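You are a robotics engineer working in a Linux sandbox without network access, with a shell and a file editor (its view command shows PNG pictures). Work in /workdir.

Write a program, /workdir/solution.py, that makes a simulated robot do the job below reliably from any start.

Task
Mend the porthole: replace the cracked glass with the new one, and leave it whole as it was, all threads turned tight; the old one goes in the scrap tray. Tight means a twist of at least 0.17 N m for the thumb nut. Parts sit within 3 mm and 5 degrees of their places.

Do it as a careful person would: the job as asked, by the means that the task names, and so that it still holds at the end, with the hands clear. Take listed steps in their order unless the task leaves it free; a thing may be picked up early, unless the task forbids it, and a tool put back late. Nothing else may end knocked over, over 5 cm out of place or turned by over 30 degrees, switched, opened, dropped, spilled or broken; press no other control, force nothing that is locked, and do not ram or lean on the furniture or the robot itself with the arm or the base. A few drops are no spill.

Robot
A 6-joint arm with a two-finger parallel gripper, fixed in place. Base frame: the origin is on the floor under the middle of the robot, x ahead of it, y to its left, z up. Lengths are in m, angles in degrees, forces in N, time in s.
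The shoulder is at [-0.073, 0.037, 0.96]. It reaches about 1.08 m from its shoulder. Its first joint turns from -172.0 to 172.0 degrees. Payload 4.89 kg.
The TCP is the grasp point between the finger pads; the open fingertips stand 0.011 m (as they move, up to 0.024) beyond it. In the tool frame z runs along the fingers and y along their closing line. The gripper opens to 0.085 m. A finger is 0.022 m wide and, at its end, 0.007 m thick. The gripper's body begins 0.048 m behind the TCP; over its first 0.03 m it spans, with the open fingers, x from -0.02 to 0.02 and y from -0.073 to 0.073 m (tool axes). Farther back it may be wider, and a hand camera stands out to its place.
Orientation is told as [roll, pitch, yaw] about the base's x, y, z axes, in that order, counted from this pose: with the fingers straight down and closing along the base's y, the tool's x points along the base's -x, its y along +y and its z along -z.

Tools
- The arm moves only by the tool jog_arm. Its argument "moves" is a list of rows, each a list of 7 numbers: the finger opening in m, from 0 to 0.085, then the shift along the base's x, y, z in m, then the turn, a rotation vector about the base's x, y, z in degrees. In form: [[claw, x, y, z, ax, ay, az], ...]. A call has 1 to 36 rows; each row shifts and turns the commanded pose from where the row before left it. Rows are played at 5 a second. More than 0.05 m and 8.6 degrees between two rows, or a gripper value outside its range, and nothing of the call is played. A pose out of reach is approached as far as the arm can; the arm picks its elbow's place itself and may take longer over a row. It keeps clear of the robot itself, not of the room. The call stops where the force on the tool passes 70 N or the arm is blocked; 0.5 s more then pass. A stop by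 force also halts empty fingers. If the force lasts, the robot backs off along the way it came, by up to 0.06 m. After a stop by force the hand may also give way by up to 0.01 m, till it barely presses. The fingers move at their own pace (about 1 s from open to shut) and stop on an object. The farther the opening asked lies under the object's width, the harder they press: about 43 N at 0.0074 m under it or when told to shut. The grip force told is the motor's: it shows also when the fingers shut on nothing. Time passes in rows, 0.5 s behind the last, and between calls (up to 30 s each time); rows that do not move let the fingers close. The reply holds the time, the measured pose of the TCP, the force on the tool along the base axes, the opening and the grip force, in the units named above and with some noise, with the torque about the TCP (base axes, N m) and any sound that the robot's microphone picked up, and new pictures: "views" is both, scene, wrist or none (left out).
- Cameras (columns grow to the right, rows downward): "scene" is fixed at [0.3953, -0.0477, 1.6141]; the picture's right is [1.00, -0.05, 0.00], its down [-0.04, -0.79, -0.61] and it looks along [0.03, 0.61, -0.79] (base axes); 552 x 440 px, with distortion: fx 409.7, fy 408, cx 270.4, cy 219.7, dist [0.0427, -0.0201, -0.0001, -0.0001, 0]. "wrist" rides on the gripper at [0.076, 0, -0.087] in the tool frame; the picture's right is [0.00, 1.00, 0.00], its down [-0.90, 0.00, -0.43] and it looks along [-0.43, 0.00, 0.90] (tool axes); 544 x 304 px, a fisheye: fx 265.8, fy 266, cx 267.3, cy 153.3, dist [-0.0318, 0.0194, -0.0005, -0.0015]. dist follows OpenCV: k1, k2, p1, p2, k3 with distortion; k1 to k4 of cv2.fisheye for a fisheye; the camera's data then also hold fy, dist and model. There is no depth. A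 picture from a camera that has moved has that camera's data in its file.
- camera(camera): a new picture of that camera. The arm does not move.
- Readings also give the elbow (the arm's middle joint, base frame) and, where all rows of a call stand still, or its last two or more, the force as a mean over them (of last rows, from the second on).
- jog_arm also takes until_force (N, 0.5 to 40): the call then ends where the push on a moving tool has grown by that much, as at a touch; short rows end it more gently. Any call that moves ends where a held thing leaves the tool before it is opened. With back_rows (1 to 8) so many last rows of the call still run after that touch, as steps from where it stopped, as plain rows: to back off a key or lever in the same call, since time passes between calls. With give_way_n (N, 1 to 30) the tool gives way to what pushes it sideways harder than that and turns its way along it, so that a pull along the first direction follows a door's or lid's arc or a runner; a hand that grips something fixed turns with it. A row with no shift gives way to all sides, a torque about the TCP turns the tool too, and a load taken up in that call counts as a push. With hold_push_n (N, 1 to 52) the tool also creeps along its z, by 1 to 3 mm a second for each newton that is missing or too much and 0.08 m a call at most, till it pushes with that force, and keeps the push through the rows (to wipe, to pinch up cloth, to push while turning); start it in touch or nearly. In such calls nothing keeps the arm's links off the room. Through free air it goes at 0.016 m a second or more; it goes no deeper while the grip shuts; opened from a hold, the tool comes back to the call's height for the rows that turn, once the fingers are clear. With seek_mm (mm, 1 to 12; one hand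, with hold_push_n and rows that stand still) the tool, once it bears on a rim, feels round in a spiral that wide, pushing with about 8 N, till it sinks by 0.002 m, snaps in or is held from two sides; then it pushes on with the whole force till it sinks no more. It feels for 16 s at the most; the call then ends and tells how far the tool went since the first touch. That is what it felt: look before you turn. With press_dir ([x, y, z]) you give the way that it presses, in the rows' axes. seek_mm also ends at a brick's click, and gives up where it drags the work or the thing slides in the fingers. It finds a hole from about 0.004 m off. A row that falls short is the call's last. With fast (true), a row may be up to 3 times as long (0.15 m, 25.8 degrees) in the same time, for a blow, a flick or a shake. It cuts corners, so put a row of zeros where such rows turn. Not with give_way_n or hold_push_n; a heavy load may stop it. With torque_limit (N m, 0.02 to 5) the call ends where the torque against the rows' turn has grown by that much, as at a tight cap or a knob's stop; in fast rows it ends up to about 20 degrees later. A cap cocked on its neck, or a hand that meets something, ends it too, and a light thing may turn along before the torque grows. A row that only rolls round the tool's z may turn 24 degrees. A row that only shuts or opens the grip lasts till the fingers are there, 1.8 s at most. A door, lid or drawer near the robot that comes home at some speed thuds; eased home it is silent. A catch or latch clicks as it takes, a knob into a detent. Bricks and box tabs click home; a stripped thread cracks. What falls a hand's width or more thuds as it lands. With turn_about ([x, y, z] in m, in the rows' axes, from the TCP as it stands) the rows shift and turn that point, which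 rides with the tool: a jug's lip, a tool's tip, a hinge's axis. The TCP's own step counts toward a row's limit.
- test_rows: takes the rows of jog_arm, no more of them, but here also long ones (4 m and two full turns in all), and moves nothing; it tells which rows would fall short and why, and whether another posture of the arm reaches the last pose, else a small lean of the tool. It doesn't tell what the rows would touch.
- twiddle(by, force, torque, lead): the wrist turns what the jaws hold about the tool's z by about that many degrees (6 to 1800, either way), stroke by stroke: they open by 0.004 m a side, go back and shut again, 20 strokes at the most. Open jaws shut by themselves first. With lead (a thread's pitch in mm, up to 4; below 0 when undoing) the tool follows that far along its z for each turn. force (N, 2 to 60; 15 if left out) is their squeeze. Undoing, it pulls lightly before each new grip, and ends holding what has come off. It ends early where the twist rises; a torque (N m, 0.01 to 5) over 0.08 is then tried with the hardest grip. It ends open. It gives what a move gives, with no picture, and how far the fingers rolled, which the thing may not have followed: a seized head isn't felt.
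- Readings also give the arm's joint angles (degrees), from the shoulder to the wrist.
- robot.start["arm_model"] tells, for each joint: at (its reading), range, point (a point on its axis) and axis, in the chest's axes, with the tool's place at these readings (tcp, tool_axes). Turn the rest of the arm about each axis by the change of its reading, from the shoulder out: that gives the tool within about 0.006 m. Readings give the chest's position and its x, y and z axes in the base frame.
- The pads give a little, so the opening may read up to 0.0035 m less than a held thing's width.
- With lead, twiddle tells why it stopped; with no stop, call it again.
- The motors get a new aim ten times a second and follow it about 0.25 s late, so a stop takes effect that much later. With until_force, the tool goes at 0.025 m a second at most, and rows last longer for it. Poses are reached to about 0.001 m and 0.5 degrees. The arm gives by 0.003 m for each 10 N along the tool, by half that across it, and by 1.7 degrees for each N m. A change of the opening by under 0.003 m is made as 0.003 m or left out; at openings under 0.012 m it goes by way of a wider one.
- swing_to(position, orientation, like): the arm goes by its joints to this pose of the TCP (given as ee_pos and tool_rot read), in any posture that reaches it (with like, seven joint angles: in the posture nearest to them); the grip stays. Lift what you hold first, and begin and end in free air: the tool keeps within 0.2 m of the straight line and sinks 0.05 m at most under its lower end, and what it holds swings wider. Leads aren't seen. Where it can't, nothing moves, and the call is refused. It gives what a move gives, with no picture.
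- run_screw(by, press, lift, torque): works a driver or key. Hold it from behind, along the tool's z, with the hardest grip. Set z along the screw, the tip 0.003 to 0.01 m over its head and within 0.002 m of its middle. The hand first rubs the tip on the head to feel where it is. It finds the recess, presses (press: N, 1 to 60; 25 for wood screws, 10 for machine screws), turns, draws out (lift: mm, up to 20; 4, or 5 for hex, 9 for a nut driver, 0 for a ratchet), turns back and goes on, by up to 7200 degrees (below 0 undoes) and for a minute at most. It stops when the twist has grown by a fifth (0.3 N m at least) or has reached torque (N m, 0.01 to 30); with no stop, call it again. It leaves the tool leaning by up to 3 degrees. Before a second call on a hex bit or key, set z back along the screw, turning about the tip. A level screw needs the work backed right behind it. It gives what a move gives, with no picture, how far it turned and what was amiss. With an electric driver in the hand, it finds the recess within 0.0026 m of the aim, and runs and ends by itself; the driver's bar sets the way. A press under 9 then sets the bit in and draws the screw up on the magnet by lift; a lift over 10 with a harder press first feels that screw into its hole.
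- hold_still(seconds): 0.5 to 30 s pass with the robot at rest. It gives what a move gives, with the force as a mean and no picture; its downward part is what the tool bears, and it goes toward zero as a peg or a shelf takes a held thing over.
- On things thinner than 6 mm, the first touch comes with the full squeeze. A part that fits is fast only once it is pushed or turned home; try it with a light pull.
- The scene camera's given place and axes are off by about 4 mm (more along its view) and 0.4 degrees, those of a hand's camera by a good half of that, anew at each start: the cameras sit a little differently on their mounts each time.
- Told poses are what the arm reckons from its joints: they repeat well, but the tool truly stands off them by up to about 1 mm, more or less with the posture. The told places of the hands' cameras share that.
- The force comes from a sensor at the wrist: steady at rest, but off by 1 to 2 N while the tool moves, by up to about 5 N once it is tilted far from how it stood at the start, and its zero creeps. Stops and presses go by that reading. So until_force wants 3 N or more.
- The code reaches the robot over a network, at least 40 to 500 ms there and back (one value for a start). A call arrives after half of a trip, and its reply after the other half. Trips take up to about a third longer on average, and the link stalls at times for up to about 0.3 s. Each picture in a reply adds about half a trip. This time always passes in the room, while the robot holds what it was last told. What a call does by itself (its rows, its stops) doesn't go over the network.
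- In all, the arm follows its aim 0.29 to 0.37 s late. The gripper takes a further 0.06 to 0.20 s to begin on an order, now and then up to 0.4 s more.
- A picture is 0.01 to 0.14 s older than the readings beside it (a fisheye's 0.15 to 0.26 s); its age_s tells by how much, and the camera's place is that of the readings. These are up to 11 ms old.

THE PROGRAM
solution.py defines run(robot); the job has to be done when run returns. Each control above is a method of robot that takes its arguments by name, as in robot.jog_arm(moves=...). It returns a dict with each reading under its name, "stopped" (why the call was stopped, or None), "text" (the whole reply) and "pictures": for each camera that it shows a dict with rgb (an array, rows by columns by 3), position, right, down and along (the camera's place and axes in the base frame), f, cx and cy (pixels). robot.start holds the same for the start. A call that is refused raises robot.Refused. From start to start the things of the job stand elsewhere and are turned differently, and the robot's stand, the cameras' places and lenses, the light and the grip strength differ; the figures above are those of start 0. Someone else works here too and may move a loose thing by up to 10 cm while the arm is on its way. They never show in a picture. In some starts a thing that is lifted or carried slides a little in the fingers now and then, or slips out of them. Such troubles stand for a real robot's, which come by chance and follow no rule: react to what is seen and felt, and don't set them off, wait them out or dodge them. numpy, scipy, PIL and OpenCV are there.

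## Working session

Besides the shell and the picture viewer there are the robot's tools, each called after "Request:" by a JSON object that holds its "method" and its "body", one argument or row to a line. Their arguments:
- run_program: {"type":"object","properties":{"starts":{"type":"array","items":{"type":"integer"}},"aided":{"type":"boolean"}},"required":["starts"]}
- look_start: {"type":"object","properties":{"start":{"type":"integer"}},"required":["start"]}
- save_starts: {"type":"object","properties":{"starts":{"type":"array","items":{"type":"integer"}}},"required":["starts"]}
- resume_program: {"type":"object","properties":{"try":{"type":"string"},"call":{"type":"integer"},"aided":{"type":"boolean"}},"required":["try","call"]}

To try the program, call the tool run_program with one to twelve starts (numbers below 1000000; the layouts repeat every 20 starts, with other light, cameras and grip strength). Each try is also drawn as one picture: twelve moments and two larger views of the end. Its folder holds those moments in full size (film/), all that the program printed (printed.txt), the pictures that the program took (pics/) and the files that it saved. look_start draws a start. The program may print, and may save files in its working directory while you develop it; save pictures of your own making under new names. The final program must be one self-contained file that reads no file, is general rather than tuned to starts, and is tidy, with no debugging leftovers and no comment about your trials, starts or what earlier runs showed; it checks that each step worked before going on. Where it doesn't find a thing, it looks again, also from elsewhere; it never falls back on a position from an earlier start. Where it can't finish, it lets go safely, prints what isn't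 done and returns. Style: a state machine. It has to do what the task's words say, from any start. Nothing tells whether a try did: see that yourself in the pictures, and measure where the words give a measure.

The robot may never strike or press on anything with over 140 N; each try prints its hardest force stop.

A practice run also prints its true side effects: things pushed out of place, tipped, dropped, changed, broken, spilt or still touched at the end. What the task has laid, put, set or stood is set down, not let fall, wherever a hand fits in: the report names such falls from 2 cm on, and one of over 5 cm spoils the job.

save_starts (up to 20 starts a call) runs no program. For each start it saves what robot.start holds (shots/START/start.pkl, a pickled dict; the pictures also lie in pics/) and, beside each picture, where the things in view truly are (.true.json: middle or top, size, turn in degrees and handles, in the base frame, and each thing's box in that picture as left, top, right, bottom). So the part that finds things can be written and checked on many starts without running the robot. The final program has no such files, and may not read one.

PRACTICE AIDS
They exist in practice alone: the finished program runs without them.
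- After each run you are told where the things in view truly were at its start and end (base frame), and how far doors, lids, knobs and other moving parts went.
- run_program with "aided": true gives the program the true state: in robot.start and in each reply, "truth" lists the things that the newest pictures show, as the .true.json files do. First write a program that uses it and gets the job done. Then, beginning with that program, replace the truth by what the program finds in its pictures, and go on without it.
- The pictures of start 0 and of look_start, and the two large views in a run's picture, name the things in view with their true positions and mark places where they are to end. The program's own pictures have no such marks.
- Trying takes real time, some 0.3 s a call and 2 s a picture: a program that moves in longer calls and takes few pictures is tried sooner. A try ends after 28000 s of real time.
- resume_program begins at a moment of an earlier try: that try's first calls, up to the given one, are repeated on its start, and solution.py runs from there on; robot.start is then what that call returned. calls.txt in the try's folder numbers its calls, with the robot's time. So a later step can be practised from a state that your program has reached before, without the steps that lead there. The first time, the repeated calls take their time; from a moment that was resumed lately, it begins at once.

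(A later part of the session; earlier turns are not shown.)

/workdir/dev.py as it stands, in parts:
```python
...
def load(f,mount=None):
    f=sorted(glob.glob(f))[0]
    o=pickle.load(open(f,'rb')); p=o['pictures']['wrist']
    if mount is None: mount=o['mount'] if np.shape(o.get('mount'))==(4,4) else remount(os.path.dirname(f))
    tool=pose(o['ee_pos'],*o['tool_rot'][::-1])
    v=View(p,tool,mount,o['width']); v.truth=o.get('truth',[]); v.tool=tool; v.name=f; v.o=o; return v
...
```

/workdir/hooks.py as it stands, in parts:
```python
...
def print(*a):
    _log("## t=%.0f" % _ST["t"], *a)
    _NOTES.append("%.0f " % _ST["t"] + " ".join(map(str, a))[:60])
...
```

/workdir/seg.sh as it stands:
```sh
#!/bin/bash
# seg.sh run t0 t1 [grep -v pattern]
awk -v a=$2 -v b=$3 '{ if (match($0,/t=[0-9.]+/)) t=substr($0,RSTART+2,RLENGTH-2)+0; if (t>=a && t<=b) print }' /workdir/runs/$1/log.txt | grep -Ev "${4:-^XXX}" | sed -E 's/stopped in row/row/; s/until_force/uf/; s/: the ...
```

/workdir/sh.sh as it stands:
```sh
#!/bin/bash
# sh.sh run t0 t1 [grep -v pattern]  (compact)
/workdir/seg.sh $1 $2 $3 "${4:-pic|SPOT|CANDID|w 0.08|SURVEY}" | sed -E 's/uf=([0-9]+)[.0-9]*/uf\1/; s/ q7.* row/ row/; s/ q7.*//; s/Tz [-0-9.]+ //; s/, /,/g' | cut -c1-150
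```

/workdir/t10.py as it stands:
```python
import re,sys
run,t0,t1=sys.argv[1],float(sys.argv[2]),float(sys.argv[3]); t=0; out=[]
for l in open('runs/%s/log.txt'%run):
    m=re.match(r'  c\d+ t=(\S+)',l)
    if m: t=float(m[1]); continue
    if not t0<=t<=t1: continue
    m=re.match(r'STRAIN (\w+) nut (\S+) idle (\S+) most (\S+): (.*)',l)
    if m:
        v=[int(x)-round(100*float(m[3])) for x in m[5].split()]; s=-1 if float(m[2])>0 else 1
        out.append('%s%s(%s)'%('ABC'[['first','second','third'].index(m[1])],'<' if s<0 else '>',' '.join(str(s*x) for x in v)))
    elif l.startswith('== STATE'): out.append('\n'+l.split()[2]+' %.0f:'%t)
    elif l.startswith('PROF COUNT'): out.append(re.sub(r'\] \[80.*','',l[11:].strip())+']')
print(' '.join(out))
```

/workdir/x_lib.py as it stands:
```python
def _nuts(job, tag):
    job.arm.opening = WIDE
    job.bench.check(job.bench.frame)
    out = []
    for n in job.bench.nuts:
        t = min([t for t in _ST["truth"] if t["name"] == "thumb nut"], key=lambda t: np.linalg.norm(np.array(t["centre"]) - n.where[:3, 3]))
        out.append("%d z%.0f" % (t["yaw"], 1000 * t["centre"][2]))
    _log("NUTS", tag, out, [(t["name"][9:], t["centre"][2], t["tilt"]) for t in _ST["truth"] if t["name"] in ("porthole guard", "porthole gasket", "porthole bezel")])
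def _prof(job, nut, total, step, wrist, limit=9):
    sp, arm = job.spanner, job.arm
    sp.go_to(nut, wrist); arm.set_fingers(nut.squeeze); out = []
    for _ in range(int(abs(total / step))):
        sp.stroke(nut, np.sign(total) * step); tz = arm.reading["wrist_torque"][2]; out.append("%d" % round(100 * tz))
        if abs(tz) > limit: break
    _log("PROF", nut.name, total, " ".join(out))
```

```bash
cd /workdir && ./sh.sh 039_start506 1810 1880 | cut -c1-190 | head -50
```

```text
  c480 t=1810.8 n=1  [0.5465,0.4238,0.832] [0.2,-0.1,48.3] F [-1.1,3.3,-0.2] w 0.0248 40.8
  c481 t=1811.8 n=1  [0.5465,0.4242,0.8321] [0.2,-0.1,53.3] F [-2.5,3.7,1.8] w 0.0248 40.6
  c482 t=1812.7 n=1  [0.546,0.424,0.8322] [0.3,-0.3,58.4] F [-2.6,3.7,4.5] w 0.0244 39.4
  c483 t=1813.7 n=1  [0.5458,0.4245,0.8323] [0.4,-0.3,63.1] F [-2.0,5.7,-0.2] w 0.0244 39.2
STRAIN third nut 50 idle 0.03 most 0.32: -4 -2 2 -22 -29 -19 -5 -7 2 -23
  c484 t=1815.9 n=1  [0.5456,0.4244,0.8324] [0.2,-0.2,63.2] F [0.0,-0.3,0.0] w 0.0331 0.1
  c485 t=1816.9 n=1  [0.5468,0.4233,0.8554] [0.2,-0.2,63.7] F [0.0,-0.2,-0.5] w 0.0331 0.1
== STATE take_off_nut t=1817 call 485
NUTS ['28 z807','-166 z809','-73 z807'] [784,806] [297,299,296]
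  c487 t=1821.5 n=3  [0.5435,0.4204,0.8559] [0.5,-0.1,5.8] F [0.3,-0.2,0.1] w 0.0336 0.1
  c488 t=1823.6 n=7  [0.5435,0.4207,0.8557] [-0.1,0.0,-137.3] F [0.3,-0.3,-0.1] w 0.0336 0.1
  c489 t=1826.2 n=9 uf6 [0.5441,0.4207,0.8319] [-0.1,0.0,-137.2] F [0.3,-0.2,0.2] w 0.0336 0.1
  c490 t=1830.8 n=16  [0.5442,0.4208,0.8329] [0.3,-0.1,-166.2] F [-0.9,-3.4,2.6] w 0.0248 41.5
  c491 t=1834.9 n=15  [0.5439,0.4213,0.8332] [-0.2,0.0,-136.0] F [0.2,-0.4,0.0] w 0.0336 0.1
  c492 t=1839.5 n=16  [0.5443,0.4209,0.8335] [0.3,0.0,-165.8] F [1.4,-2.4,-0.2] w 0.0248 41.4
  c493 t=1843.5 n=15  [0.5436,0.421,0.8339] [-0.1,0.1,-136.4] F [0.2,-0.5,-0.2] w 0.0336 0.1
  c494 t=1848.0 n=16  [0.5438,0.4205,0.8342] [0.1,-0.1,-165.1] F [1.3,-1.4,-0.4] w 0.0248 33.5
  c495 t=1852.3 n=15  [0.5439,0.4208,0.8348] [-0.2,-0.1,-137.0] F [0.0,-0.6,-0.4] w 0.0336 0.1
  c496 t=1856.7 n=16  [0.5436,0.4206,0.8355] [0.2,0.2,-165.8] F [0.8,-2.9,1.6] w 0.0248 41.3
  c497 t=1860.8 n=15  [0.5435,0.4213,0.8359] [0.0,0.0,-136.2] F [0.3,-0.6,-0.4] w 0.0336 0.1
  c498 t=1865.3 n=16  [0.5438,0.4211,0.8403] [0.1,0.1,-165.0] F [0.5,-1.1,1.4] w 0.0156 0.1
## t=1865 take off nut: the third nut is not on its stud
== STATE recover t=1865 call 498
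  c499 t=1866.9 n=1  [0.5438,0.4212,0.8392] [0.1,-0.1,-164.7] F [0.3,-0.4,-0.1] w 0.0276 0.1
  c500 t=1868.3 n=3  [0.5434,0.4212,0.8683] [0.1,-0.1,-164.7] F [0.1,-0.3,-0.5] w 0.0276 0.0
NUTS ['28 z807','-166 z809','-70 z807'] [784,806] [297,299,1620]
== STATE take_off_nut t=1874 call 501
NUTS ['28 z807','-166 z809','-70 z807'] [784,806] [297,299,1620]
```

```bash
cd /workdir && python3 t10.py 038_start506 0 3000 | grep -E 'tighten|test'; grep NUTS runs/038_start506/log.txt; python3 t10.py 038_start505 0 3000 | grep -E 'tighten|test';  python3 t10.py 038_start510 0 3000 | grep -E 'tighten|test'
```

```text
tighten_nuts 909: A>(4 4 5 5 6 5 5) B>(10 27 33) C>(1 4 6 4 7 7 4) A>(3 6 7 4 4 4 4) C>(2 5 4 6 6 7 6) A>(2 3 7 8 9 5 4) C>(-2 4 3 4 5 4 4) A>(3 4 4 7 8 11 13) C>(3 8 7 7 4 3 7) A>(4 5 4 3 5 8 10) C>(1 7 9 6 5 7 9) A>(10 15 5 5 5 4 4) C>(5 6 9 10 8 11 10) A>(10 18 24 31) C>(3 10 9 10 13 11 12) C>(7 13 13 13 13 12 25) C>(10 27 13 13 14 16 16) 
test_nuts 1174: A>(12 2 16 28) A<(6 6 6) A>(6 7 27) B>(16 37) B<(14 25) B>(29) C>(8 15 18 28) C<(10 8 9) C>(15 16 22 17) C>(18 16 41) C<(6 9 8) C>(13 36) 
retighten_nuts 1237: C<(-1 12 40 33 23 12 10) B<(9 21 22 17 11 2 15) A>(22 42 37) C>(19 19 29) B>(18 26 25) A>(29 30) 
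test_nuts 1315: A>(25 16 3 17 38) A<(8 6 6) A>(8 8 38) B>(11 17 9 14 24 32) B<(12 20) B>(23 33) C>(36) C<(5 8 12) C>(14 40) 
retighten_nuts 1372: C<(4 17 40 33 21 13 8) B<(9 31 22 18 15 12 13) C<(19 42 36 27 18 9 20) B<(-1 20 29 26 21 18 17) A>(20 36 3 9 10 11 10 13 11) C>(9 18 42) B>(9 6 19 24 33) C>(41) B>(35) A>(29 42) 
test_nuts 1511: A>(30) A<(4 6 9) A>(11 15 34) B>(23 30) B<(12 29) B>(24 27) C>(29) C<(17 13 23) C>(16 17 17 38) 
retighten_nuts 1561: C<(14 10 32 40 32 22 11) B<(12 28 20 18 13 9 8) C<(-1 17 35 9 8 10 19) B<(3 7 6 4 3 1 2) C<(5 9 43 35 27 19 8) B<(0 3 1 4 3 4 4) A>(38 33 22 14 5 24 41 31 22 16 3 26 40 33 23) C>(30) B>(3 3 4 3 3 2 3) C>(28) B>(0 3 2 2 0 1 3) C>(25 24 14) B>(-1 3 1) A>(22 12 10) C>(5 21 42) B>(-1 3 2) A>(20 45) B>(2 4 3) B>(2 1 3) B>(0 0 16) B>(11 2 0) B>(2 1 1) B>(3 2 21) B>(17 42) 
test_nuts 1882: A>(33) A<(28) A>(39) B>(24 41) B<(3 2 6) B>(1 5 41) C>(30) C<(34) C>(36) 
retighten_nuts 1925: A<(20 31 21 13 9 29 42) C<(24 28 22 10 8 29 27) B>(31 36 27) A>(39) C>(28 38) B>(18 10 8) B>(17 40) 
test_nuts 2012: A>(35) A<(23) A>(45) B>(27) B<(3 4 4) B>(1 1 32) C>(41) C<(17 35) C>(28) 
retighten_nuts 2055: A<(16 32 23 15 9 31 43) C<(24 32 23 14 8 30 42) A<(26 41 31 23 12 14 36) C<(29 39 30 22 14 12 36) B>(20 42 35 26 17 8 24 43 35) A>(30) C>(26 28) A>(35) C>(24 20 8) B>(30) C>(10 36) 
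test_nuts 2201: A>(33) A<(11 32) A>(35) B>(28) B<(2 3 2) B>(1 4 34) C>(31) C<(33) C>(34) 
retighten_nuts 2244: A<(26 22 22 15 12 35 41) C<(18 30 22 10 12 33 41) A<(37 38 29 21 8 18 40) C<(21 36 29 17 8 20 39) A<(28 41 35 27 19 6 25) C<(21 41 35 24 15 7 29) B>(25 28 18 9 14 37 39 30 21 10 14 37 34 29 20) A>(32) C>(34) A>(29) C>(37) A>(33) C>(37) B>(11 7 25) B>(24 43)
tighten_nuts 992: A>(0 3 3 3 2 0 4) B>(-1 1 3 1 1 3 0) C>(3 3 1 4 3 4 3) A>(4 6 3 5 5 3 4) B>(2 3 3 2 4 3 3) C>(6 5 4 5 5 3 5) A>(4 5 4 5 4 4 5) B>(4 4 6 5 4 6 6) C>(2 5 18 2 4 5 5) A>(2 1 2 2 1 2 3) B>(3 7 3 8 7 8 9) C>(5 7 8 20 16 11 25) A>(14 12 16 27 2 4 8) B>(7 23 38) C>(20 40) 
test_nuts 1278: A>(9 8 16 16 22 35) A<(18 18 13) A>(18 21 39) B>(22 39) B<(10 20) B>(30) C>(28) C<(4 -4 5) C>(7 2 36) 
retighten_nuts 1344: A<(13 14 10 10 9 5 15) B<(7 7 7 8 5 4 4) C>(24 15 10) A>(3 9 9) B>(4 7 7) C>(14 20 20) A>(7 16 19) B>(10 12 20) C>(28 34) A>(14 26 29) B>(18 27 42) 
test_nuts 1514: A>(32) A<(21) A>(35) B>(23 35) B<(14 21) B>(28) C>(19 36) C<(23) C>(41)
tighten_nuts 906: A>(1 1 1 2 1 0 1) B>(1 2 2 2 3 2 3) C>(2 1 3 2 1 2 2) A>(1 1 1 1 2 2 0) B>(2 1 2 3 2 1 2) C>(1 0 2 3 3 1 1) A>(2 1 3 0 2 2 1) B>(2 2 3 3 3 4 6) C>(4 5 3 4 4 6 17) A>(5 15 25 4 4 4 4) B>(4 6 6 8 10 13 14) C>(23 15 7 9 11 13 15) A>(3 6 7 16 35) B>(19 38) C>(21 22 28 33) 
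test_nuts 1131: A>(29) A<(7 5 4) A>(6 7 30) B>(27) B<(17 22) B>(28) C>(32) C<(17 22) C>(30) 
retighten_nuts 1174: C<(22 16 14 11 11 7 26) B<(15 6 9 7 7 5 5) A>(15 34 30) C>(7 8 11) B>(4 10 10) A>(22 20 14) C>(14 16 22) B>(12 15 18) A>(6 9 24) C>(14 25 34) B>(12 24 30) A>(25 10 17) A>(22 27 32) 
test_nuts 1334: A>(22 34) A<(21) A>(34) B>(29) B<(21) B>(30) C>(26 30) C<(4 20) C>(30)
```

```bash
cd /workdir && ls runs | sed 's/_start.*//' | uniq -c | tr '\n' ' '; echo; for r in $(ls runs | sed 's/_start.*//' | uniq); do d=$(ls -d runs/${r}_* | head -1); echo "$d $(tail -1 $d/calls.txt | cut -c1-30) $(grep -c PROF $d/log.txt 2>/dev/null) $(grep -m1 STATE $d/log.txt 2>/dev/null)"; done; wc -l x_exp*.py x_lib.py
```

```text
      1 002       1 003       2 004       4 005       1 006       3 007      10 008       1 009       1 010       1 011       2 012       1 013       1 014       8 015       1 016       5 017      12 018       6 019      10 020       8 021      10 022      12 023      12 024       1 025       1 026      12 027      12 028      12 029      12 030      12 031      12 032       1 033       1 034       1 035       1 036       3 037      12 038       1 039 
runs/002_start0 23 34.5 s jog_arm  
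runs/003_start0 33 234.3 s camera  
runs/004_start0 23 71.5 s camera  
runs/005_start0 156 337.0 s camera 0 
runs/006_start0 276 531.2 s camera 0 
runs/007_start0 84 93.8 s camera 5 
runs/008_start110 26 39.8 s camera 0 
runs/009_start152 469 876.6 s jog_arm 9 
runs/010_start0 22 37.0 s jog_arm  
runs/011_start0 49 61.3 s jog_arm  
runs/012_start200 368 849.8 s jog_arm 0 == STATE find_porthole t=0 call 0
runs/013_start223  0 
runs/014_start223 14 47.5 s jog_arm 0 == STATE find_porthole t=0 call 0
runs/015_start168 754 1570.1 s jog_arm 0 == STATE find_porthole t=0 call 0
runs/016_start222 434 607.6 s jog_arm 21 == STATE find_porthole t=0 call 0
runs/017_start152 314 472.8 s jog_arm 21 == STATE find_porthole t=0 call 0
runs/018_start240 1171 2109.2 s jog_arm 0 == STATE find_porthole t=0 call 0
runs/019_start260 400 854.4 s jog_arm 10 == STATE find_porthole t=0 call 0
runs/020_start280 537 1590.5 s jog_arm 14 == STATE find_porthole t=0 call 0
runs/021_start300 429 870.4 s jog_arm 17 == STATE find_porthole t=0 call 0
runs/022_start320 770 1750.6 s jog_arm 38 == STATE find_porthole t=0 call 0
runs/023_start340 463 1564.1 s jog_arm 7 == STATE find_porthole t=0 call 0
runs/024_start360 1239 2034.1 s jog_arm 73 == STATE find_porthole t=0 call 0
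runs/025_start346 343 1044.8 s jog_arm 0 == STATE remove_gasket t=0 call 0
runs/026_start346 249 764.5 s jog_arm 0 == STATE remove_gasket t=0 call 0
runs/027_start380 953 1804.2 s jog_arm 11 == STATE find_porthole t=0 call 0
runs/028_start400 294 976.6 s jog_arm 0 == STATE find_porthole t=0 call 0
runs/029_start421 1975 3026.1 s jog_arm 12 == STATE find_porthole t=0 call 0
runs/030_start440 268 809.8 s jog_arm 5 == STATE find_porthole t=0 call 0
runs/031_start460 364 909.5 s jog_arm 11 == STATE find_porthole t=0 call 0
runs/032_start480 454 1274.4 s jog_arm 20 == STATE find_porthole t=0 call 0
runs/033_start489 400 1307.8 s jog_arm 0 == STATE fit_guard t=0 call 0
runs/034_start489 456 1091.9 s jog_arm 16 
runs/035_start489 645 1298.4 s jog_arm 22 
runs/036_start489 644 1321.7 s jog_arm 30 == STATE recover t=1025 call 126
runs/037_start480 129 230.7 s jog_arm 8 == STATE find_porthole t=0 call 0
runs/038_start500 1160 2237.3 s jog_arm 0 == STATE find_porthole t=0 call 0
runs/039_start506 981 1880.3 s jog_arm 0 == STATE test_nuts t=0 call 0
   27 x_exp.py
   89 x_exp10.py
   98 x_exp11.py
   20 x_exp12.py
   72 x_exp2.py
   79 x_exp3.py
   98 x_exp4.py
   91 x_exp5.py
  109 x_exp6.py
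   79 x_exp7.py
  102 x_exp8.py
  103 x_exp9.py
   15 x_lib.py
  982 totaltail: cannot open 'runs/013_start223/calls.txt' for reading: No such file or directory
```

```bash
cd /workdir && for r in 007_start0 009_start152 016_start222 017_start152 037_start480 037_start481; do echo "--- $r"; grep PROF runs/$r/log.txt | cut -c1-260 | head -22; done
```

```text
--- 007_start0
PROF -26:-0.10 -25:-0.17 -23:-0.25 -21:-0.26 -19:-0.24 -17:-0.26 -15:-0.22 -13:-0.20 -11:-0.18 -8:-0.17
PROF 2:-0.07 12:-0.02 22:-0.03 31:-0.01 42:-0.01 52:-0.02 62:-0.02 72:-0.02
PROF 62:0.03 52:0.03 42:0.03 32:0.03 22:0.04
PROF 19:0.03 16:0.04 13:0.03 10:0.03 7:0.03 4:0.06 1:0.09 -2:0.11 -5:0.14 -8:0.18 -11:0.21 -14:0.24 -17:0.28 -20:0.28 -23:0.33
PROF -25:0.47 -28:0.45 -31:0.45 -35:0.37 -38:0.32 -41:0.27 -44:0.22 -47:0.15 -50:0.20 -53:0.35 -55:0.48 -58:0.48 -62:0.41 -64:0.38 -68:0.31 -71:0.25 -74:0.20 -77:0.15 -80:0.19 -83:0.34 -86:0.48 -88:0.50 -92:0.43 -94:0.39 -98:0.33 -101:0.26 -104:0.20 -107:0.13 
--- 009_start152
PROF 178:0.05 172:0.05 167:0.06 161:0.12 155:0.18 149:0.34
PROF -176:0.06 178:0.35
PROF 178:0.12 172:0.16 166:0.18 160:0.18 154:0.29
PROF 121:0.27 117:0.20 112:0.08 108:0.11 105:0.13 100:0.14 96:0.13 92:0.17 88:0.18 85:0.21 81:0.26 77:0.32
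PROF 126:0.11 122:0.24 118:0.34
PROF 120:0.27 116:0.27 111:0.19 107:0.12 103:0.10 99:0.27 96:0.42
PROF -72:-0.12 -68:-0.19 -64:-0.18 -60:-0.17 -56:-0.11 -52:-0.10 -48:-0.08 -44:-0.07 -40:-0.07 -36:-0.05 -32:-0.27 -28:-0.07
PROF -8:-0.03 12:-0.02 32:-0.01 52:-0.02 72:-0.02
PROF -28:0.23 -31:0.23 -34:0.06 -37:0.09 -40:0.09 -43:0.10 -46:0.10 -49:0.11 -52:0.15 -55:0.16 -58:0.18 -61:0.18 -64:0.20 -67:0.22 -70:0.26 -73:0.35
--- 016_start222
PROF first nut 150 -17 -24 -22 -16 -13 -7 0 -2 -1 -3 0 0 -1 -1 -1 -1 -1 -1 -1 -1 -1 -1 -2 -2 -1 -1 -2 -3 -3 -3
PROF second nut 150 -24 -22 -17 -15 -9 -5 -4 -2 -3 -1 -3 -3 -2 -1 -1 -2 -2 -2 -1 -1 -2 -1 -2 -3 -3 -2 -1 -4 -3 -1
PROF third nut 150 -9 -23 -23 -17 -14 -9 -3 0 -2 -1 -1 0 -1 -1 -2 -2 -1 -2 -1 -2 -1 -3 0 -1 -2 -1 -3 0 0 -2
PROF first nut -100 4 5 3 4 3 3 3 4 3 4 4 3 4 3 3 3 2 4 2 2
PROF second nut -100 4 4 4 4 5 3 2 3 3 0 3 2 4 3 2 3 5 2 2 2
PROF third nut -100 4 4 3 4 3 0 2 4 2 3 2 3 4 4 3 3 4 4 3 3
PROF first nut -50 4 1 4 3 0 2 3 4 4 3
PROF second nut -50 3 3 2 3 3 2 2 3 3 3
PROF third nut -50 3 1 4 3 3 2 2 2 3 3
PROF first nut -50 3 2 3 2 4 4 4 3 2 3
PROF second nut -50 3 2 3 4 4 4 4 5 4 2
PROF third nut -50 4 1 3 3 3 3 2 4 4 4
PROF first nut -50 3 3 2 4 4 3 3 5 2 4
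PROF second nut -50 3 3 3 4 4 4 5 4 3 3
PROF third nut -50 4 3 3 3 4 4 4 5 5 4
PROF first nut -40 4 3 3 4 5 8 12 19
PROF second nut -40 3 4 5 5 5 7 12 14
PROF third nut -40 3 2 5 5 7 13 16 7
PROF first nut -40 25 26 38 26 17 13 37 48
PROF second nut -40 19 24 28 29 30 19 13 34
PROF third nut -40 25 22 10 25 25 31 44 46
--- 017_start152
PROF first nut -40 3 3 3 3 2 3 3 3
PROF second nut -40 3 3 3 2 2 2 3 3
PROF third nut -40 2 3 4 3 3 3 4 3
PROF first nut -40 4 3 2 4 5 10 15 21
PROF second nut -40 3 2 3 3 2 3 3 3
PROF third nut -40 3 3 2 5 4 3 4 4
PROF first nut -40 26 27 36 27 17 4 22 47
PROF second nut -40 5 5 11 15 20 25 29 28
PROF third nut -40 4 10 14 22 28 26 29 42
PROF first nut -40 26 47 37 26 17 4 25 46
PROF second nut -40 6 28 46 37 27 18 4 24
PROF third nut -40 30 44 33 23 15 7 32 43
PROF first nut -30 26 48 38 28 18 4
PROF second nut -30 3 24 47 37 27 15
PROF third nut -30 31 43 34 24 15 8
PROF first nut 20 -26 -22 -18 -13
PROF fwd [12, 19, 23, 27, 27, 48, 37]
PROF second nut 20 -23 -13 5 -18
PROF fwd [48, 37, 27, 16, 3, 24, 47]
PROF third nut 20 -29 -26 -19 -13
PROF fwd [16, 21, 24, 30, 29, 43, 35]
--- 037_start480
PROF peak deeper 0 step 6 squeeze 16: 0.35 grip 31
PROF peak deeper 0 step 23 squeeze 16: 0.35 grip 31
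PROF peak deeper 4 step 6 squeeze 16: 0.42 grip 32
PROF peak deeper 4 step 23 squeeze 16: 0.35 grip 38
PROF peak deeper 4 step 23 squeeze 0: 0.42 grip 38
PROF peak deeper -2 step 23 squeeze 16: 0.35 grip 38
PROF first nut from 0 to 66: 13 30 44 39 32 28 24 19 12 6 17 30 41 37 34 28 21 18 12 6 15 27 Fz 0.2
PROF first nut from 0 to 66: 16 30 42 38 33 30 24 19 13 7 17 30 44 38 35 30 25 21 14 8 17 30 Fz 0.0
--- 037_start481
PROF peak deeper 0 step 6 squeeze 16: 0.50 grip 43
PROF peak deeper 0 step 23 squeeze 16: 0.50 grip 42
PROF peak deeper 4 step 6 squeeze 16: 0.42 grip 43
PROF peak deeper 4 step 23 squeeze 16: 0.42 grip 42
PROF peak deeper 4 step 23 squeeze 0: 0.50 grip 43
PROF peak deeper -2 step 23 squeeze 16: 0.35 grip 43
PROF first nut from 0 to 66: 21 15 6 20 34 47 44 39 34 28 19 13 7 19 32 48 41 35 32 27 22 12 Fz 0.8
PROF first nut from 0 to 66: 19 11 -4 20 37 47 43 37 32 26 19 13 7 19 34 48 43 36 32 23 18 12 Fz 0.7
```

```bash
cd /workdir && python3 - <<'EOF'
import pickle,glob,collections,re
fs=sorted(glob.glob('runs/039_start506/*.pkl'))
o=pickle.load(open(fs[0],'rb'))
for t in o['truth']:
    if 'plug' not in t['name']: print({k:v for k,v in t.items() if k not in('box','handles')})
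EOF
grep -h NUTS runs/0{18,19,20,21,22,23,24,27,28,29,30,31,32}_*/log.txt | sed 's/.*\] \(\[[0-9, ]*\]\) \[.*/\1/' | sort | uniq -c | sort -rn | head; for i in 2 3 4 5 6 7 8 9 10 11 12; do echo "exp$i: $(grep -o '^def [a-z_A-Z0-9]*' x_exp$i.py | cut -c5- | tr '\n' ' ')"; done
```

```text
{'name': 'porthole frame', 'centre': [0.566, 0.465, 0.774], 'size': [0.17, 0.17, 0.069], 'yaw': -84.0, 'tilt': 0, 'foot_top_z': [0.74, 0.809]}
{'name': 'glass', 'centre': [0.567, 0.465, 0.776], 'size': [0.052, 0.052, 0.016], 'yaw': 92.0, 'tilt': 0, 'foot_top_z': [0.768, 0.784]}
{'name': 'porthole gasket', 'centre': [0.567, 0.465, 0.783], 'size': [0.058, 0.058, 0.008], 'yaw': -85.0, 'tilt': 0, 'foot_top_z': [0.779, 0.788]}
{'name': 'porthole bezel', 'centre': [0.578, 0.466, 0.792], 'size': [0.099, 0.088, 0.009], 'yaw': -85.0, 'tilt': 1, 'foot_top_z': [0.787, 0.797]}
{'name': 'porthole guard', 'centre': [0.578, 0.466, 0.806], 'size': [0.099, 0.088, 0.02], 'yaw': -85.0, 'tilt': 1, 'foot_top_z': [0.796, 0.817]}
{'name': 'thumb nut', 'centre': [0.613, 0.469, 0.807], 'size': [0.025, 0.025, 0.014], 'yaw': 19.0, 'tilt': 0, 'foot_top_z': [0.8, 0.814]}
{'name': 'thumb nut', 'centre': [0.539, 0.503, 0.808], 'size': [0.025, 0.025, 0.014], 'yaw': -110.0, 'tilt': 0, 'foot_top_z': [0.801, 0.815]}
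{'name': 'thumb nut', 'centre': [0.547, 0.422, 0.807], 'size': [0.025, 0.025, 0.014], 'yaw': -49.0, 'tilt': 0, 'foot_top_z': [0.8, 0.814]}
{'name': 'cracked glass', 'centre': [0.624, 0.66, 0.752], 'size': [0.052, 0.052, 0.016], 'yaw': -4.0, 'tilt': 0, 'foot_top_z': [0.744, 0.76]}
{'name': 'scrap', 'top': [0.625, 0.659, 0.744], 'size': [0.124, 0.114], 'yaw': -93.0}
{'name': 'scrap tray', 'centre': [0.625, 0.659, 0.756], 'size': [0.13, 0.12, 0.032], 'yaw': -93.0, 'tilt': 0, 'foot_top_z': [0.74, 0.772]}
{'name': 'porthole parts board', 'centre': [0.631, 0.224, 0.745], 'size': [0.23, 0.23, 0.01], 'yaw': -90.0, 'tilt': 0, 'foot_top_z': [0.74, 0.75]}
{'name': 'leaflet', 'centre': [0.891, 0.399, 0.873], 'size': [0.42, 0.193, 0.265], 'yaw': -91.0, 'tilt': 0, 'foot_top_z': [0.74, 1.005]}
{'name': 'duster', 'centre': [0.648, 0.819, 0.76], 'corners': [[0.546, 0.872, 0.757], [0.53, 0.824, 0.741], [0.76, 0.739, 0.765], [0.742, 0.867, 0.742]], 'top_z': 0.807, 'own_corners': [[0.53, 0.824, 0.741], [0.651, 0.878, 0.741], [0.76, 0.739, 0.765], [0.728, 0.833, 0.758]], 'lies_open': 0.21}
{'name': 'white lead', 'centre': [0.648, 0.07, 0.743], 'corners': [[0.569, 0.085, 0.746], [0.569, 0.055, 0.746], [0.715, 0.059, 0.742], [0.714, 0.081, 0.742]], 'top_z': 0.746}
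    651 [783, 806]
     10 [784, 807]
      5 PROF NUTS seat ['137 z807', '-', '-'] [('gasket', [0.67, 0.546, 0.744], 0), ('bezel', [0.682, 0.544, 0.752], 0), ('guard', [0.355, 0.525, 0.75], 0)]
      4 [744, 750]
      4 PROF NUTS start ['-', '-', '-'] [('gasket', [0.573, 0.47, 0.783], 0), ('bezel', [0.585, 0.472, 0.792], 0), ('guard', [0.585, 0.473, 0.806], 0)]
      4 PROF NUTS seat ['139 z807', '-', '-'] [('gasket', [0.39, 0.347, 0.744], 0), ('bezel', [0.401, 0.347, 0.752], 0), ('guard', [0.377, 0.476, 0.75], 0)]
      4 PROF NUTS seat ['134 z807', '-', '-'] [('gasket', [0.462, 0.59, 0.744], 0), ('bezel', [0.474, 0.588, 0.752], 0), ('guard', [0.483, 0.348, 0.75], 0)]
      3 [784, 806]
      2 [783, 807]
      2 PROF NUTS twiddled ['12 z807', '127 z807', '-155 z808'] [('gasket', [0.642, 0.428, 0.783], 0), ('bezel', [0.653, 0.429, 0.792], 0), ('guard', [0.652, 0.428, 0.806], 0)]
exp2: _nuts _prof _turn _break _offset _B _C _exp 
exp3: _show _stroke _prof _thread _seat _aside _refit _E1 _all _E2 _E3 _E4 _E6 _E5 _rn _tn _fg _fg2 
exp4: _show _stroke _prof _thread _seat _aside _refit _touch _after _P _ring _old _fng _guard 
exp5: _show _stroke _prof _thread _seat _aside _refit _after _deep _tw fit_nuts _old 
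exp6: _show _stroke _prof _thread _count _grip _turn _level _rounds _normal _slow _fast _rock _wiggle _push _pull _twid _relieve _regrip tighten_nuts _ft _cat 
exp7: _show _stroke _prof _thread _after _m _old _prep _ft _back fit_nuts 
exp8: _stroke _cat _prof _count _edge _shift _to _trial _m _after _old _ft tighten_nuts 
exp9: _stroke _cat _prof _count _thread _deep _m _after _ft _low _scrap _fg _fn test_nuts 
exp10: _stroke _cat _prof _count _thread _deep _m _ft _move_new _rn _scrap _fng _fn 
exp11: _stroke _cat _prof _count _thread _deep _m _c _to _knob _tilt _finger _fn 
exp12: _peak _ft 
```

```bash
cd /workdir && sed -n '28,200p' x_exp3.py | cut -c1-220; for d in runs/019_*; do echo "--- $d"; grep PROF $d/log.txt | grep -v NUTS | cut -c1-200 | head -14; done
```

```text
    spanner.turns_out[nut] = THREAD; _CNT[nut] = 0
    _log("PROF catches", nut.name, "%.1f" % (1000 * h), spanner.catches(nut))
    handler.held, nut.fitted = None, True
    spanner.run_down(nut); spanner.let_go(); bench.check(bench.frame)
def _seat(job, nut, more=1):
    for _ in range(more):
        hit = _prof(job, nut, -320, 5 if more == 1 else 10)
        if hit: _prof(job, nut, 20, 5, go=False); _prof(job, nut, -40, 5, go=False)
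        job.spanner.let_go(); _show(job, "seat")
        if hit: break
    job.spanner.turns_out[nut] = 0.0
def _aside(job, *parts):
    for part in parts:
        if part is job.bench.guard: job.bench.survey()
        while not job.put_aside(part): pass
def _refit(job, part):
    job.bench.look_at(part); job.fit(part, 0.003)
def _E1(job):
    nut = job.bench.nuts[0]; _show(job, "start")
    for _ in range(3): _aside(job, nut); _thread(job, nut); _seat(job, nut)
def _all(job):
    for nut in job.bench.nuts: _thread(job, nut); _seat(job, nut)
def _E2(job): _show(job, "start"); _aside(job, *job.bench.nuts); _all(job)
def _E3(job):
    b = job.bench; _show(job, "start"); _aside(job, *b.nuts, b.guard)
    _thread(job, b.nuts[0]); _seat(job, b.nuts[0], 7)
def _E4(job):
    b = job.bench; _show(job, "start"); _aside(job, *b.nuts, b.guard); _refit(job, b.guard); _all(job)
def _E6(job):
    b = job.bench; _show(job, "start"); _aside(job, *b.nuts, b.guard, b.bezel); b.gasket.fitted = False
    _refit(job, b.bezel); _refit(job, b.guard); _all(job)
def _E5(job):
    arm, sp = job.arm, job.spanner
    _show(job, "down")
    for r in range(2):
        for nut in job.bench.nuts:
            sp.go_to(nut, -100)
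            arm.reading = o = arm.robot.twiddle(by=500, force=20, torque=0.3, lead=1); arm.aim = arm.hand
            _log("PROF twiddle", o["text"].replace("\n", " | ")[:700]); sp.turns_out[nut] = 0.0; sp.let_go()
        _show(job, "twiddled")
    for nut in job.bench.nuts: _prof(job, nut, 30, 5); sp.let_go()
_EARLY = {0: _E1, 1: _E2, 2: _E3, 3: _E4, 6: _E6}
def _rn(self, f=Job.remove_nuts):
    return _EARLY[_layout()](self) if _layout() in _EARLY else f(self)
_rn.__name__ = "remove_nuts"; Job.remove_nuts = _rn
def _tn(self): _E5(self)
_tn.__name__ = "tighten_nuts"; Job.tighten_nuts = _tn
def _fg(self): return self.find_tray
_fg.__name__ = "find_new_glass"
def _fg2(self, f=Job.find_new_glass): return self.find_tray if _layout() in _EARLY else f(self)
_fg2.__name__ = "find_new_glass"; Job.find_new_glass = _fg2
TIME_LIMIT = 1400
--- runs/019_start260
PROF catches first nut 0.4 True
PROF first nut from 2030 to 2349: 2 1 0 2 1 2 3 1 0 1 1 3 2 2 0 2 1 2 2 1 1 8 11 15 20 24 25 37 29 20 13 6 18 37 30 25 13 5 20 36 30 23 15 5 16 36 30 23 15 5 18 37 30 22 15 7 16 37 29 21 16 7 16 36 Fz
PROF catches first nut 0.3 True
PROF first nut from 2030 to 2350: 3 3 3 2 2 4 3 2 3 3 2 3 2 2 4 4 2 3 4 3 4 2 3 4 3 2 3 2 2 1 2 2 2 3 2 3 2 1 2 3 3 2 3 3 1 2 2 1 2 1 3 1 3 2 3 3 2 3 2 3 3 3 4 4 Fz -2.5
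PROF catches first nut -0.0 True
PROF first nut from 2030 to 2350: 3 2 0 3 4 2 2 2 2 2 2 3 3 2 2 3 2 1 3 3 4 8 11 17 22 26 28 35 28 20 14 5 21 32 26 22 14 4 21 35 27 19 13 2 24 37 28 21 13 6 21 33 27 23 13 4 23 33 25 20 13 3 23 38 Fz
--- runs/019_start261
--- runs/019_start262
PROF catches first nut 0.7 True
PROF first nut from 2031 to 2350: 0 2 0 1 1 2 2 1 1 0 10 18 23 11 39 25 10 39 26 10 39 25 11 38 26 11 38 26 10 38 21 9 Fz -0.4
PROF first nut from 2350 to 2380: 24 12 41 Fz -1.1
PROF first nut from 2380 to 2361: -23 -26 -20 -17 Fz -0.6
PROF first nut from 2361 to 2400: 19 24 25 35 35 27 18 12 Fz -0.6
--- runs/019_start263
PROF catches first nut -0.1 True
PROF first nut from 2031 to 2350: 2 4 2 2 4 2 3 4 3 4 4 3 4 4 3 4 3 3 4 4 4 3 9 12 17 23 24 34 29 22 14 15 38 37 31 21 12 17 36 38 26 23 13 14 38 38 30 21 14 17 38 38 31 22 14 16 37 39 30 21 13 15 36 
PROF catches second nut 0.0 True
PROF second nut from 2030 to 2195: 2 3 2 3 2 1 2 3 2 2 3 3 2 5 3 4 3 2 3 3 5 10 17 17 23 25 40 32 24 18 6 26 45 Fz 0.2
PROF second nut from 2195 to 2176: -20 -26 -24 -21 Fz 0.5
PROF second nut from 2176 to 2195: 22 25 25 45 Fz -0.1
PROF catches third nut 0.9 True
PROF third nut from 2030 to 2170: 3 2 2 2 3 4 3 2 3 3 2 2 2 3 4 5 4 3 4 3 6 11 16 21 25 28 27 47 Fz 0.3
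PROF third nut from 2170 to 2151: -20 -26 -26 -21 Fz 0.4
PROF third nut from 2151 to 2170: 25 29 27 47 Fz -0.1
--- runs/019_start266
PROF catches first nut -0.4 True
PROF first nut from 2031 to 2210: 1 2 3 5 3 1 1 3 1 2 1 0 5 2 3 2 3 2 2 3 5 10 15 20 17 8 24 26 31 38 32 24 15 10 33 40 Fz -1.5
PROF first nut from 2210 to 2191: -12 -25 -24 -20 Fz -1.2
PROF first nut from 2191 to 2230: 21 26 30 38 31 23 16 11 Fz -1.2
PROF catches second nut 0.8 True
PROF second nut from 2031 to 2180: 2 1 3 3 4 4 3 4 3 4 5 2 6 6 4 3 4 8 4 4 9 13 19 18 10 20 24 27 28 41 Fz -1.4
PROF second nut from 2180 to 2161: -18 -23 -22 -18 Fz -1.5
PROF second nut from 2161 to 2180: 25 29 28 41 Fz -1.3
PROF catches third nut 1.4 True
PROF third nut from 2031 to 2180: 1 2 3 4 3 1 1 3 2 3 3 2 3 2 3 4 3 4 5 5 7 13 20 22 20 14 13 28 28 43 Fz -1.4
PROF third nut from 2180 to 2161: -22 -27 -26 -21 Fz -1.3
PROF third nut from 2161 to 2180: 19 28 28 42 Fz -1.8
--- runs/019_start272
PROF twiddle time: 1017.0 | ee_pos: [0.6878, 0.4314, 0.8313] | tool_rot: [0.0, 0.1, -63.3] | ft_force: [0.3, 0.3, 0.4] | mean force: [0.44, -0.09, 0.25] | wrist_torque: [-0.04, 0.04, 0.01] | width: 0.
PROF twiddle time: 1043.9 | ee_pos: [0.6143, 0.4662, 0.8313] | tool_rot: [0.0, 0.1, 47.0] | ft_force: [0.4, -0.4, 0.3] | mean force: [0.33, -0.02, 0.18] | wrist_torque: [0.06, 0.04, 0.03] | width: 0.0
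PROF twiddle time: 1068.0 | ee_pos: [0.6209, 0.3852, 0.831] | tool_rot: [0.0, 0.0, 128.1] | ft_force: [-0.1, -0.2, 0.3] | mean force: [0.08, -0.08, 0.06] | wrist_torque: [0.03, -0.04, 0.02] | width: 0
PROF twiddle time: 1095.4 | ee_pos: [0.688, 0.4313, 0.8307] | tool_rot: [0.1, 0.0, 115.4] | ft_force: [-0.2, 0.0, 0.2] | mean force: [-0.04, 0.04, 0.36] | wrist_torque: [0.0, -0.05, 0.04] | width: 0.0
PROF twiddle time: 1117.1 | ee_pos: [0.6142, 0.4668, 0.8311] | tool_rot: [0.0, 0.1, 108.7] | ft_force: [-0.2, 0.6, -0.2] | mean force: [-0.02, 0.24, 0.05] | wrist_torque: [-0.1, -0.02, 0.02] | width: 
PROF twiddle time: 1139.0 | ee_pos: [0.6209, 0.3858, 0.8313] | tool_rot: [0.0, 0.1, 98.4] | ft_force: [-0.1, 0.0, 0.6] | mean force: [-0.08, 0.03, 0.33] | wrist_torque: [0.0, -0.02, 0.02] | width: 0.0
PROF first nut from -294 to -324: -7 -11 -30 -38 -33 -26 Fz 0.5
PROF second nut from -294 to -323: 12 -10 -14 -18 -8 -13 Fz 0.4
PROF third nut from -295 to -325: -3 -4 -5 -4 -5 -7 Fz 0.4
```

```bash
cd /workdir && sed -n '/^def _touch/,$p' x_exp4.py | cut -c1-200; for d in runs/020_*; do echo "--- $d"; grep PROF $d/log.txt | grep -v -E 'NUTS|catches' | sed 's/PROF //;s/ nut from//' | cut -c1-150 | head -9; done
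```

```text
def _touch(job, local, tag, press=0):
    arm, b = job.arm, job.bench
    hand = pose(apply(b.frame.where, local) + finger_reach(0) * UP, yaw_of(b.frame.where))
    arm.opening = 0.0
    arm.move(*b.travel(raised(hand, 0.004)))
    f0 = arm.robot.hold_still(seconds=1)["ft_force"][2]; out = []
    for force in (3, 4) + ((press,) if press else ()):
        arm.feel(raised(arm.aim, -0.009 - 0.0004 * force), force, 0.0007 if force < 9 else 0.002)
        arm.reading = o = arm.robot.hold_still(seconds=1)
        out.append("%.1f@%.1f" % (1000 * (o["ee_pos"][2] - hand[2, 3]), o["ft_force"][2] - f0))
    arm.move(raised(hand, 0.02))
    _log("PROF touch", tag, *out)
    if press: _touch(job, local, tag + " after press")
_MODE = {0: "old", 1: "new", 2: "press", 3: "yaw", 6: "oldturned", 12: "new", 9: "press", 10: "yaw", 11: "old", 13: "new"}
def _after(name, fn, once=True):
    f = getattr(Job, name)
    def g(self):
        r = f(self)
        if r is None or r.__name__ != name: r = fn(self) or r
        return r
    g.__name__ = name; setattr(Job, name, g)
def _P(): return 35 if _MODE[_layout()] == "press" else 0
KNOB, GLASS, RING = (0, 0, 0.076), (0, 0, 0.044), (0, 0, 0.056)
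_after("find_tray", lambda j: _touch(j, KNOB, "knob tight"))
_after("remove_nuts", lambda j: _touch(j, KNOB, "knob loose"))
def _ring(j, tag, press=0): _touch(j, (-0.024, 0, 0.056), tag, press)
_after("remove_guard", lambda j: _ring(j, "bezel before"))
def _old(j):
    _touch(j, GLASS, "glass before"); b = j.bench
    if _MODE[_layout()].startswith("old"):
        while not j.put_aside(b.old_glass): pass
        b.new_glass, b.old_glass = b.old_glass, b.new_glass
        return j.fit_new_glass
_after("remove_bezel", _old)
def _fng(self):
    b, h = self.bench, self.handler; glass = b.new_glass; mode = _MODE[_layout()]
    b.look_at(glass)
    t = min([t for t in _ST["truth"] if "glass" in t["name"]], key=lambda t: np.linalg.norm(np.array(t["centre"]) - glass.where[:3, 3]))
    h.take(glass); yaw = yaw_of(b.frame.where)
    if mode in ("yaw", "old", "oldturned"):
        yaw += wrap(yaw_of(self.arm.aim) + (yaw - 90) - t["yaw"] - yaw, 180) + (20 if mode == "oldturned" else 0)
    h.insert(glass.seat, 0.0022, yaw); h.release(); b.confirm_seat(glass)
    _log("PROF glass", mode, [(t["name"], t["centre"], t["yaw"]) for t in _ST["truth"] if "glass" in t["name"] or "frame" in t["name"]])
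    _touch(self, GLASS, "glass after", _P())
    return self.fit_bezel
_fng.__name__ = "fit_new_glass"; Job.fit_new_glass = _fng
_after("fit_bezel", lambda j: _ring(j, "bezel after"))
def _guard(j):
    _touch(j, KNOB, "knob after", _P())
    for nut in j.bench.nuts: _thread(j, nut); _seat(j, nut)
    _touch(j, KNOB, "knob end"); _ST["stop"] = "fit_nuts"
_after("fit_guard", _guard)
TIME_LIMIT = 1500
--- runs/020_start280
touch knob tight 0.4@0.4 0.4@0.2
touch knob loose 0.3@0.1 0.3@-0.1
touch bezel before 0.2@0.3 0.3@0.1
touch glass before -0.1@0.0 -0.1@-0.1
glass old [('porthole frame', [0.502, 0.466, 0.774], -97.0), ('glass', [0.572, 0.324, 0.758], -171.0), ('cracked glass', [0.502, 0.466, 0.776], -97.0)
touch glass after -0.1@0.0 -0.1@-0.2
touch bezel after 0.5@-0.1 0.5@-0.1
touch knob after 0.3@0.1 0.3@0.2
touch knob after 0.3@0.2 0.3@0.1
--- runs/020_start281
touch knob tight -0.1@0.2 -0.1@0.2
touch knob loose 0.1@0.9 0.1@0.4
touch bezel before -0.1@-0.4 -0.1@-0.3
touch glass before -0.4@-0.7 -0.4@-0.9
glass new [('porthole frame', [0.531, 0.366, 0.774], -85.0), ('glass', [0.531, 0.367, 0.776], -142.0), ('cracked glass', [0.621, 0.579, 0.752], -17.0)
touch glass after -0.5@0.1 -0.5@-0.1
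touch bezel after -0.2@0.5 -0.2@0.1
touch knob after 0.1@0.5 0.1@0.4
first 2031 to 2351: 3 2 2 2 3 2 3 2 2 3 2 1 1 2 2 3 3 2 2 2 2 2 2 2 2 1 2 3 2 1 2 2 3 4 2 2 0 3 2 2 3 3 4 1 2 2 2 2 2 2 2 4 2 1 2 2 1 2 2 2 3 2 3 3 Fz
--- runs/020_start282
touch knob tight 0.2@0.0 0.1@0.0
touch knob loose -0.2@-0.1 -0.2@-0.2
touch bezel before -0.0@0.2 -0.0@0.4
touch glass before -0.6@0.8 -0.6@0.3
glass press [('porthole frame', [0.573, 0.47, 0.774], -78.0), ('glass', [0.573, 0.471, 0.776], -71.0), ('cracked glass', [0.673, 0.661, 0.752], -96.0)
touch glass after -0.5@-0.1 -0.5@-0.5 -0.5@2.1
touch glass after after press -0.4@-0.1 -0.4@0.0
touch bezel after -0.1@0.6 -0.1@0.2
touch knob after -0.2@0.6 -0.2@0.7 -0.2@3.0
--- runs/020_start283
touch knob tight 0.5@0.3 0.5@0.3
touch knob loose 0.6@0.1 0.6@-0.1
touch bezel before 0.4@-0.2 0.3@0.1
touch glass before -0.0@-0.2 -0.0@-0.2
--- runs/020_start286
touch knob tight 0.6@-0.3 0.6@0.0
touch knob loose 0.7@-0.5 0.7@-0.1
touch bezel before 0.6@0.0 0.6@0.1
touch glass before 0.0@-0.5 0.0@-0.3
glass oldturned [('porthole frame', [0.566, 0.466, 0.774], -85.0), ('glass', [0.671, 0.29, 0.758], 87.0), ('cracked glass', [0.566, 0.466, 0.776], -64
touch glass after 0.3@1.0 0.3@1.3
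touch bezel after 0.6@0.4 0.6@0.7
touch knob after 0.4@0.5 0.4@0.7
first 2031 to 2180: 3 5 4 3 4 3 3 4 4 3 3 3 3 4 3 3 2 3 3 3 5 10 16 15 6 16 23 25 28 44 Fz 0.4
--- runs/020_start289
touch knob tight 0.3@-0.5 0.3@-0.8
touch knob loose 0.2@0.2 0.2@0.2
touch bezel before 0.5@0.2 0.4@0.7
touch glass before -0.3@-0.1 -0.3@1.6
glass press [('porthole frame', [0.623, 0.471, 0.774], -100.0), ('glass', [0.623, 0.471, 0.776], 91.0), ('cracked glass', [0.592, 0.675, 0.752], -84.0
touch glass after -0.2@0.2 -0.2@0.4 -0.2@2.5
touch glass after after press -0.1@-0.9 -0.1@-1.3
touch bezel after 0.0@0.1 0.0@-0.1
touch knob after 0.3@0.2 0.3@-0.2 0.2@2.7
--- runs/020_start290
touch knob tight 0.1@-1.0 -0.0@-1.1
touch knob loose -0.0@-0.1 -0.0@-0.4
touch bezel before -0.0@0.0 -0.0@0.0
touch glass before -0.5@-0.3 -0.6@0.2
glass yaw [('porthole frame', [0.707, 0.46, 0.774], -97.0), ('glass', [0.707, 0.46, 0.776], 81.0), ('cracked glass', [0.573, 0.671, 0.752], -12.0)]
touch glass after -0.6@0.2 -0.6@0.1
touch bezel after -0.2@-0.6 -0.2@0.0
touch knob after -0.1@-0.3 -0.0@-0.4
first 2030 to 2350: 2 3 4 2 4 3 3 3 3 3 3 4 3 2 3 3 4 3 2 4 2 3 4 3 3 3 4 3 4 4 4 4 3 4 4 4 4 3 4 4 4 3 0 5 4 4 3 4 3 3 3 3 3 3 5 2 4 3 3 4 4 5 4 4 Fz
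--- runs/020_start291
touch knob tight 0.5@0.1 0.5@0.7
touch knob loose 0.6@0.7 0.6@0.7
touch bezel before 0.5@0.3 0.4@0.4
touch glass before -0.3@0.0 -0.3@0.3
glass old [('porthole frame', [0.533, 0.476, 0.774], -91.0), ('glass', [0.576, 0.344, 0.757], 107.0), ('cracked glass', [0.533, 0.476, 0.776], -91.0)]
touch glass after 0.1@-1.3 0.1@-0.8
touch bezel after 0.4@-0.1 0.4@0.2
touch knob after 0.4@0.1 0.4@-0.1
first 2030 to 2350: 3 1 2 1 1 3 1 2 0 1 1 2 0 1 2 0 4 3 1 4 3 8 15 17 23 24 25 30 27 16 11 8 28 30 26 20 12 9 28 30 26 21 11 8 27 32 26 18 9 7 28 31 2
--- runs/020_start292
touch knob tight 0.2@0.1 0.2@0.0
touch knob loose 0.4@1.0 0.4@-0.1
touch bezel before 0.2@-0.5 0.2@-0.5
touch glass before -0.4@0.1 -0.4@0.1
glass new [('porthole frame', [0.641, 0.427, 0.774], -85.0), ('glass', [0.641, 0.428, 0.776], -42.0), ('cracked glass', [0.62, 0.617, 0.752], -98.0)]
touch glass after -0.3@0.0 -0.3@0.2
touch bezel after 0.3@-0.2 0.3@-0.2
touch knob after 0.2@0.9 0.2@0.7
first 2030 to 2350: 2 2 2 3 2 2 3 2 3 3 2 4 1 2 3 3 2 3 2 2 3 2 2 5 1 3 3 4 2 3 3 2 3 2 3 3 3 2 3 2 2 3 4 4 1 1 4 4 3 3 4 3 4 3 4 3 3 3 3 4 3 4 3 1 Fz
--- runs/020_start293
touch knob tight 0.7@0.4 0.7@0.5
touch knob loose 0.6@0.0 0.6@-0.1
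touch bezel before 0.4@0.0 0.4@0.0
touch glass before 0.0@0.0 0.0@1.3
glass new [('porthole frame', [0.465, 0.461, 0.774], -98.0), ('glass', [0.465, 0.461, 0.776], 27.0), ('cracked glass', [0.623, 0.67, 0.752], -18.0)]
touch glass after 0.1@0.3 0.0@3.1
touch bezel after 0.1@0.0 0.1@0.0
touch knob after 0.4@1.3 0.5@0.0
first 2031 to 2351: -1 2 -1 0 2 2 1 2 1 0 0 2 0 0 2 3 1 3 3 0 2 2 1 1 4 3 1 -1 2 2 -1 1 2 3 2 1 1 0 1 0 1 3 3 1 2 0 1 0 2 2 1 1 1 0 1 1 3 -1 2 3 4 2 1
```

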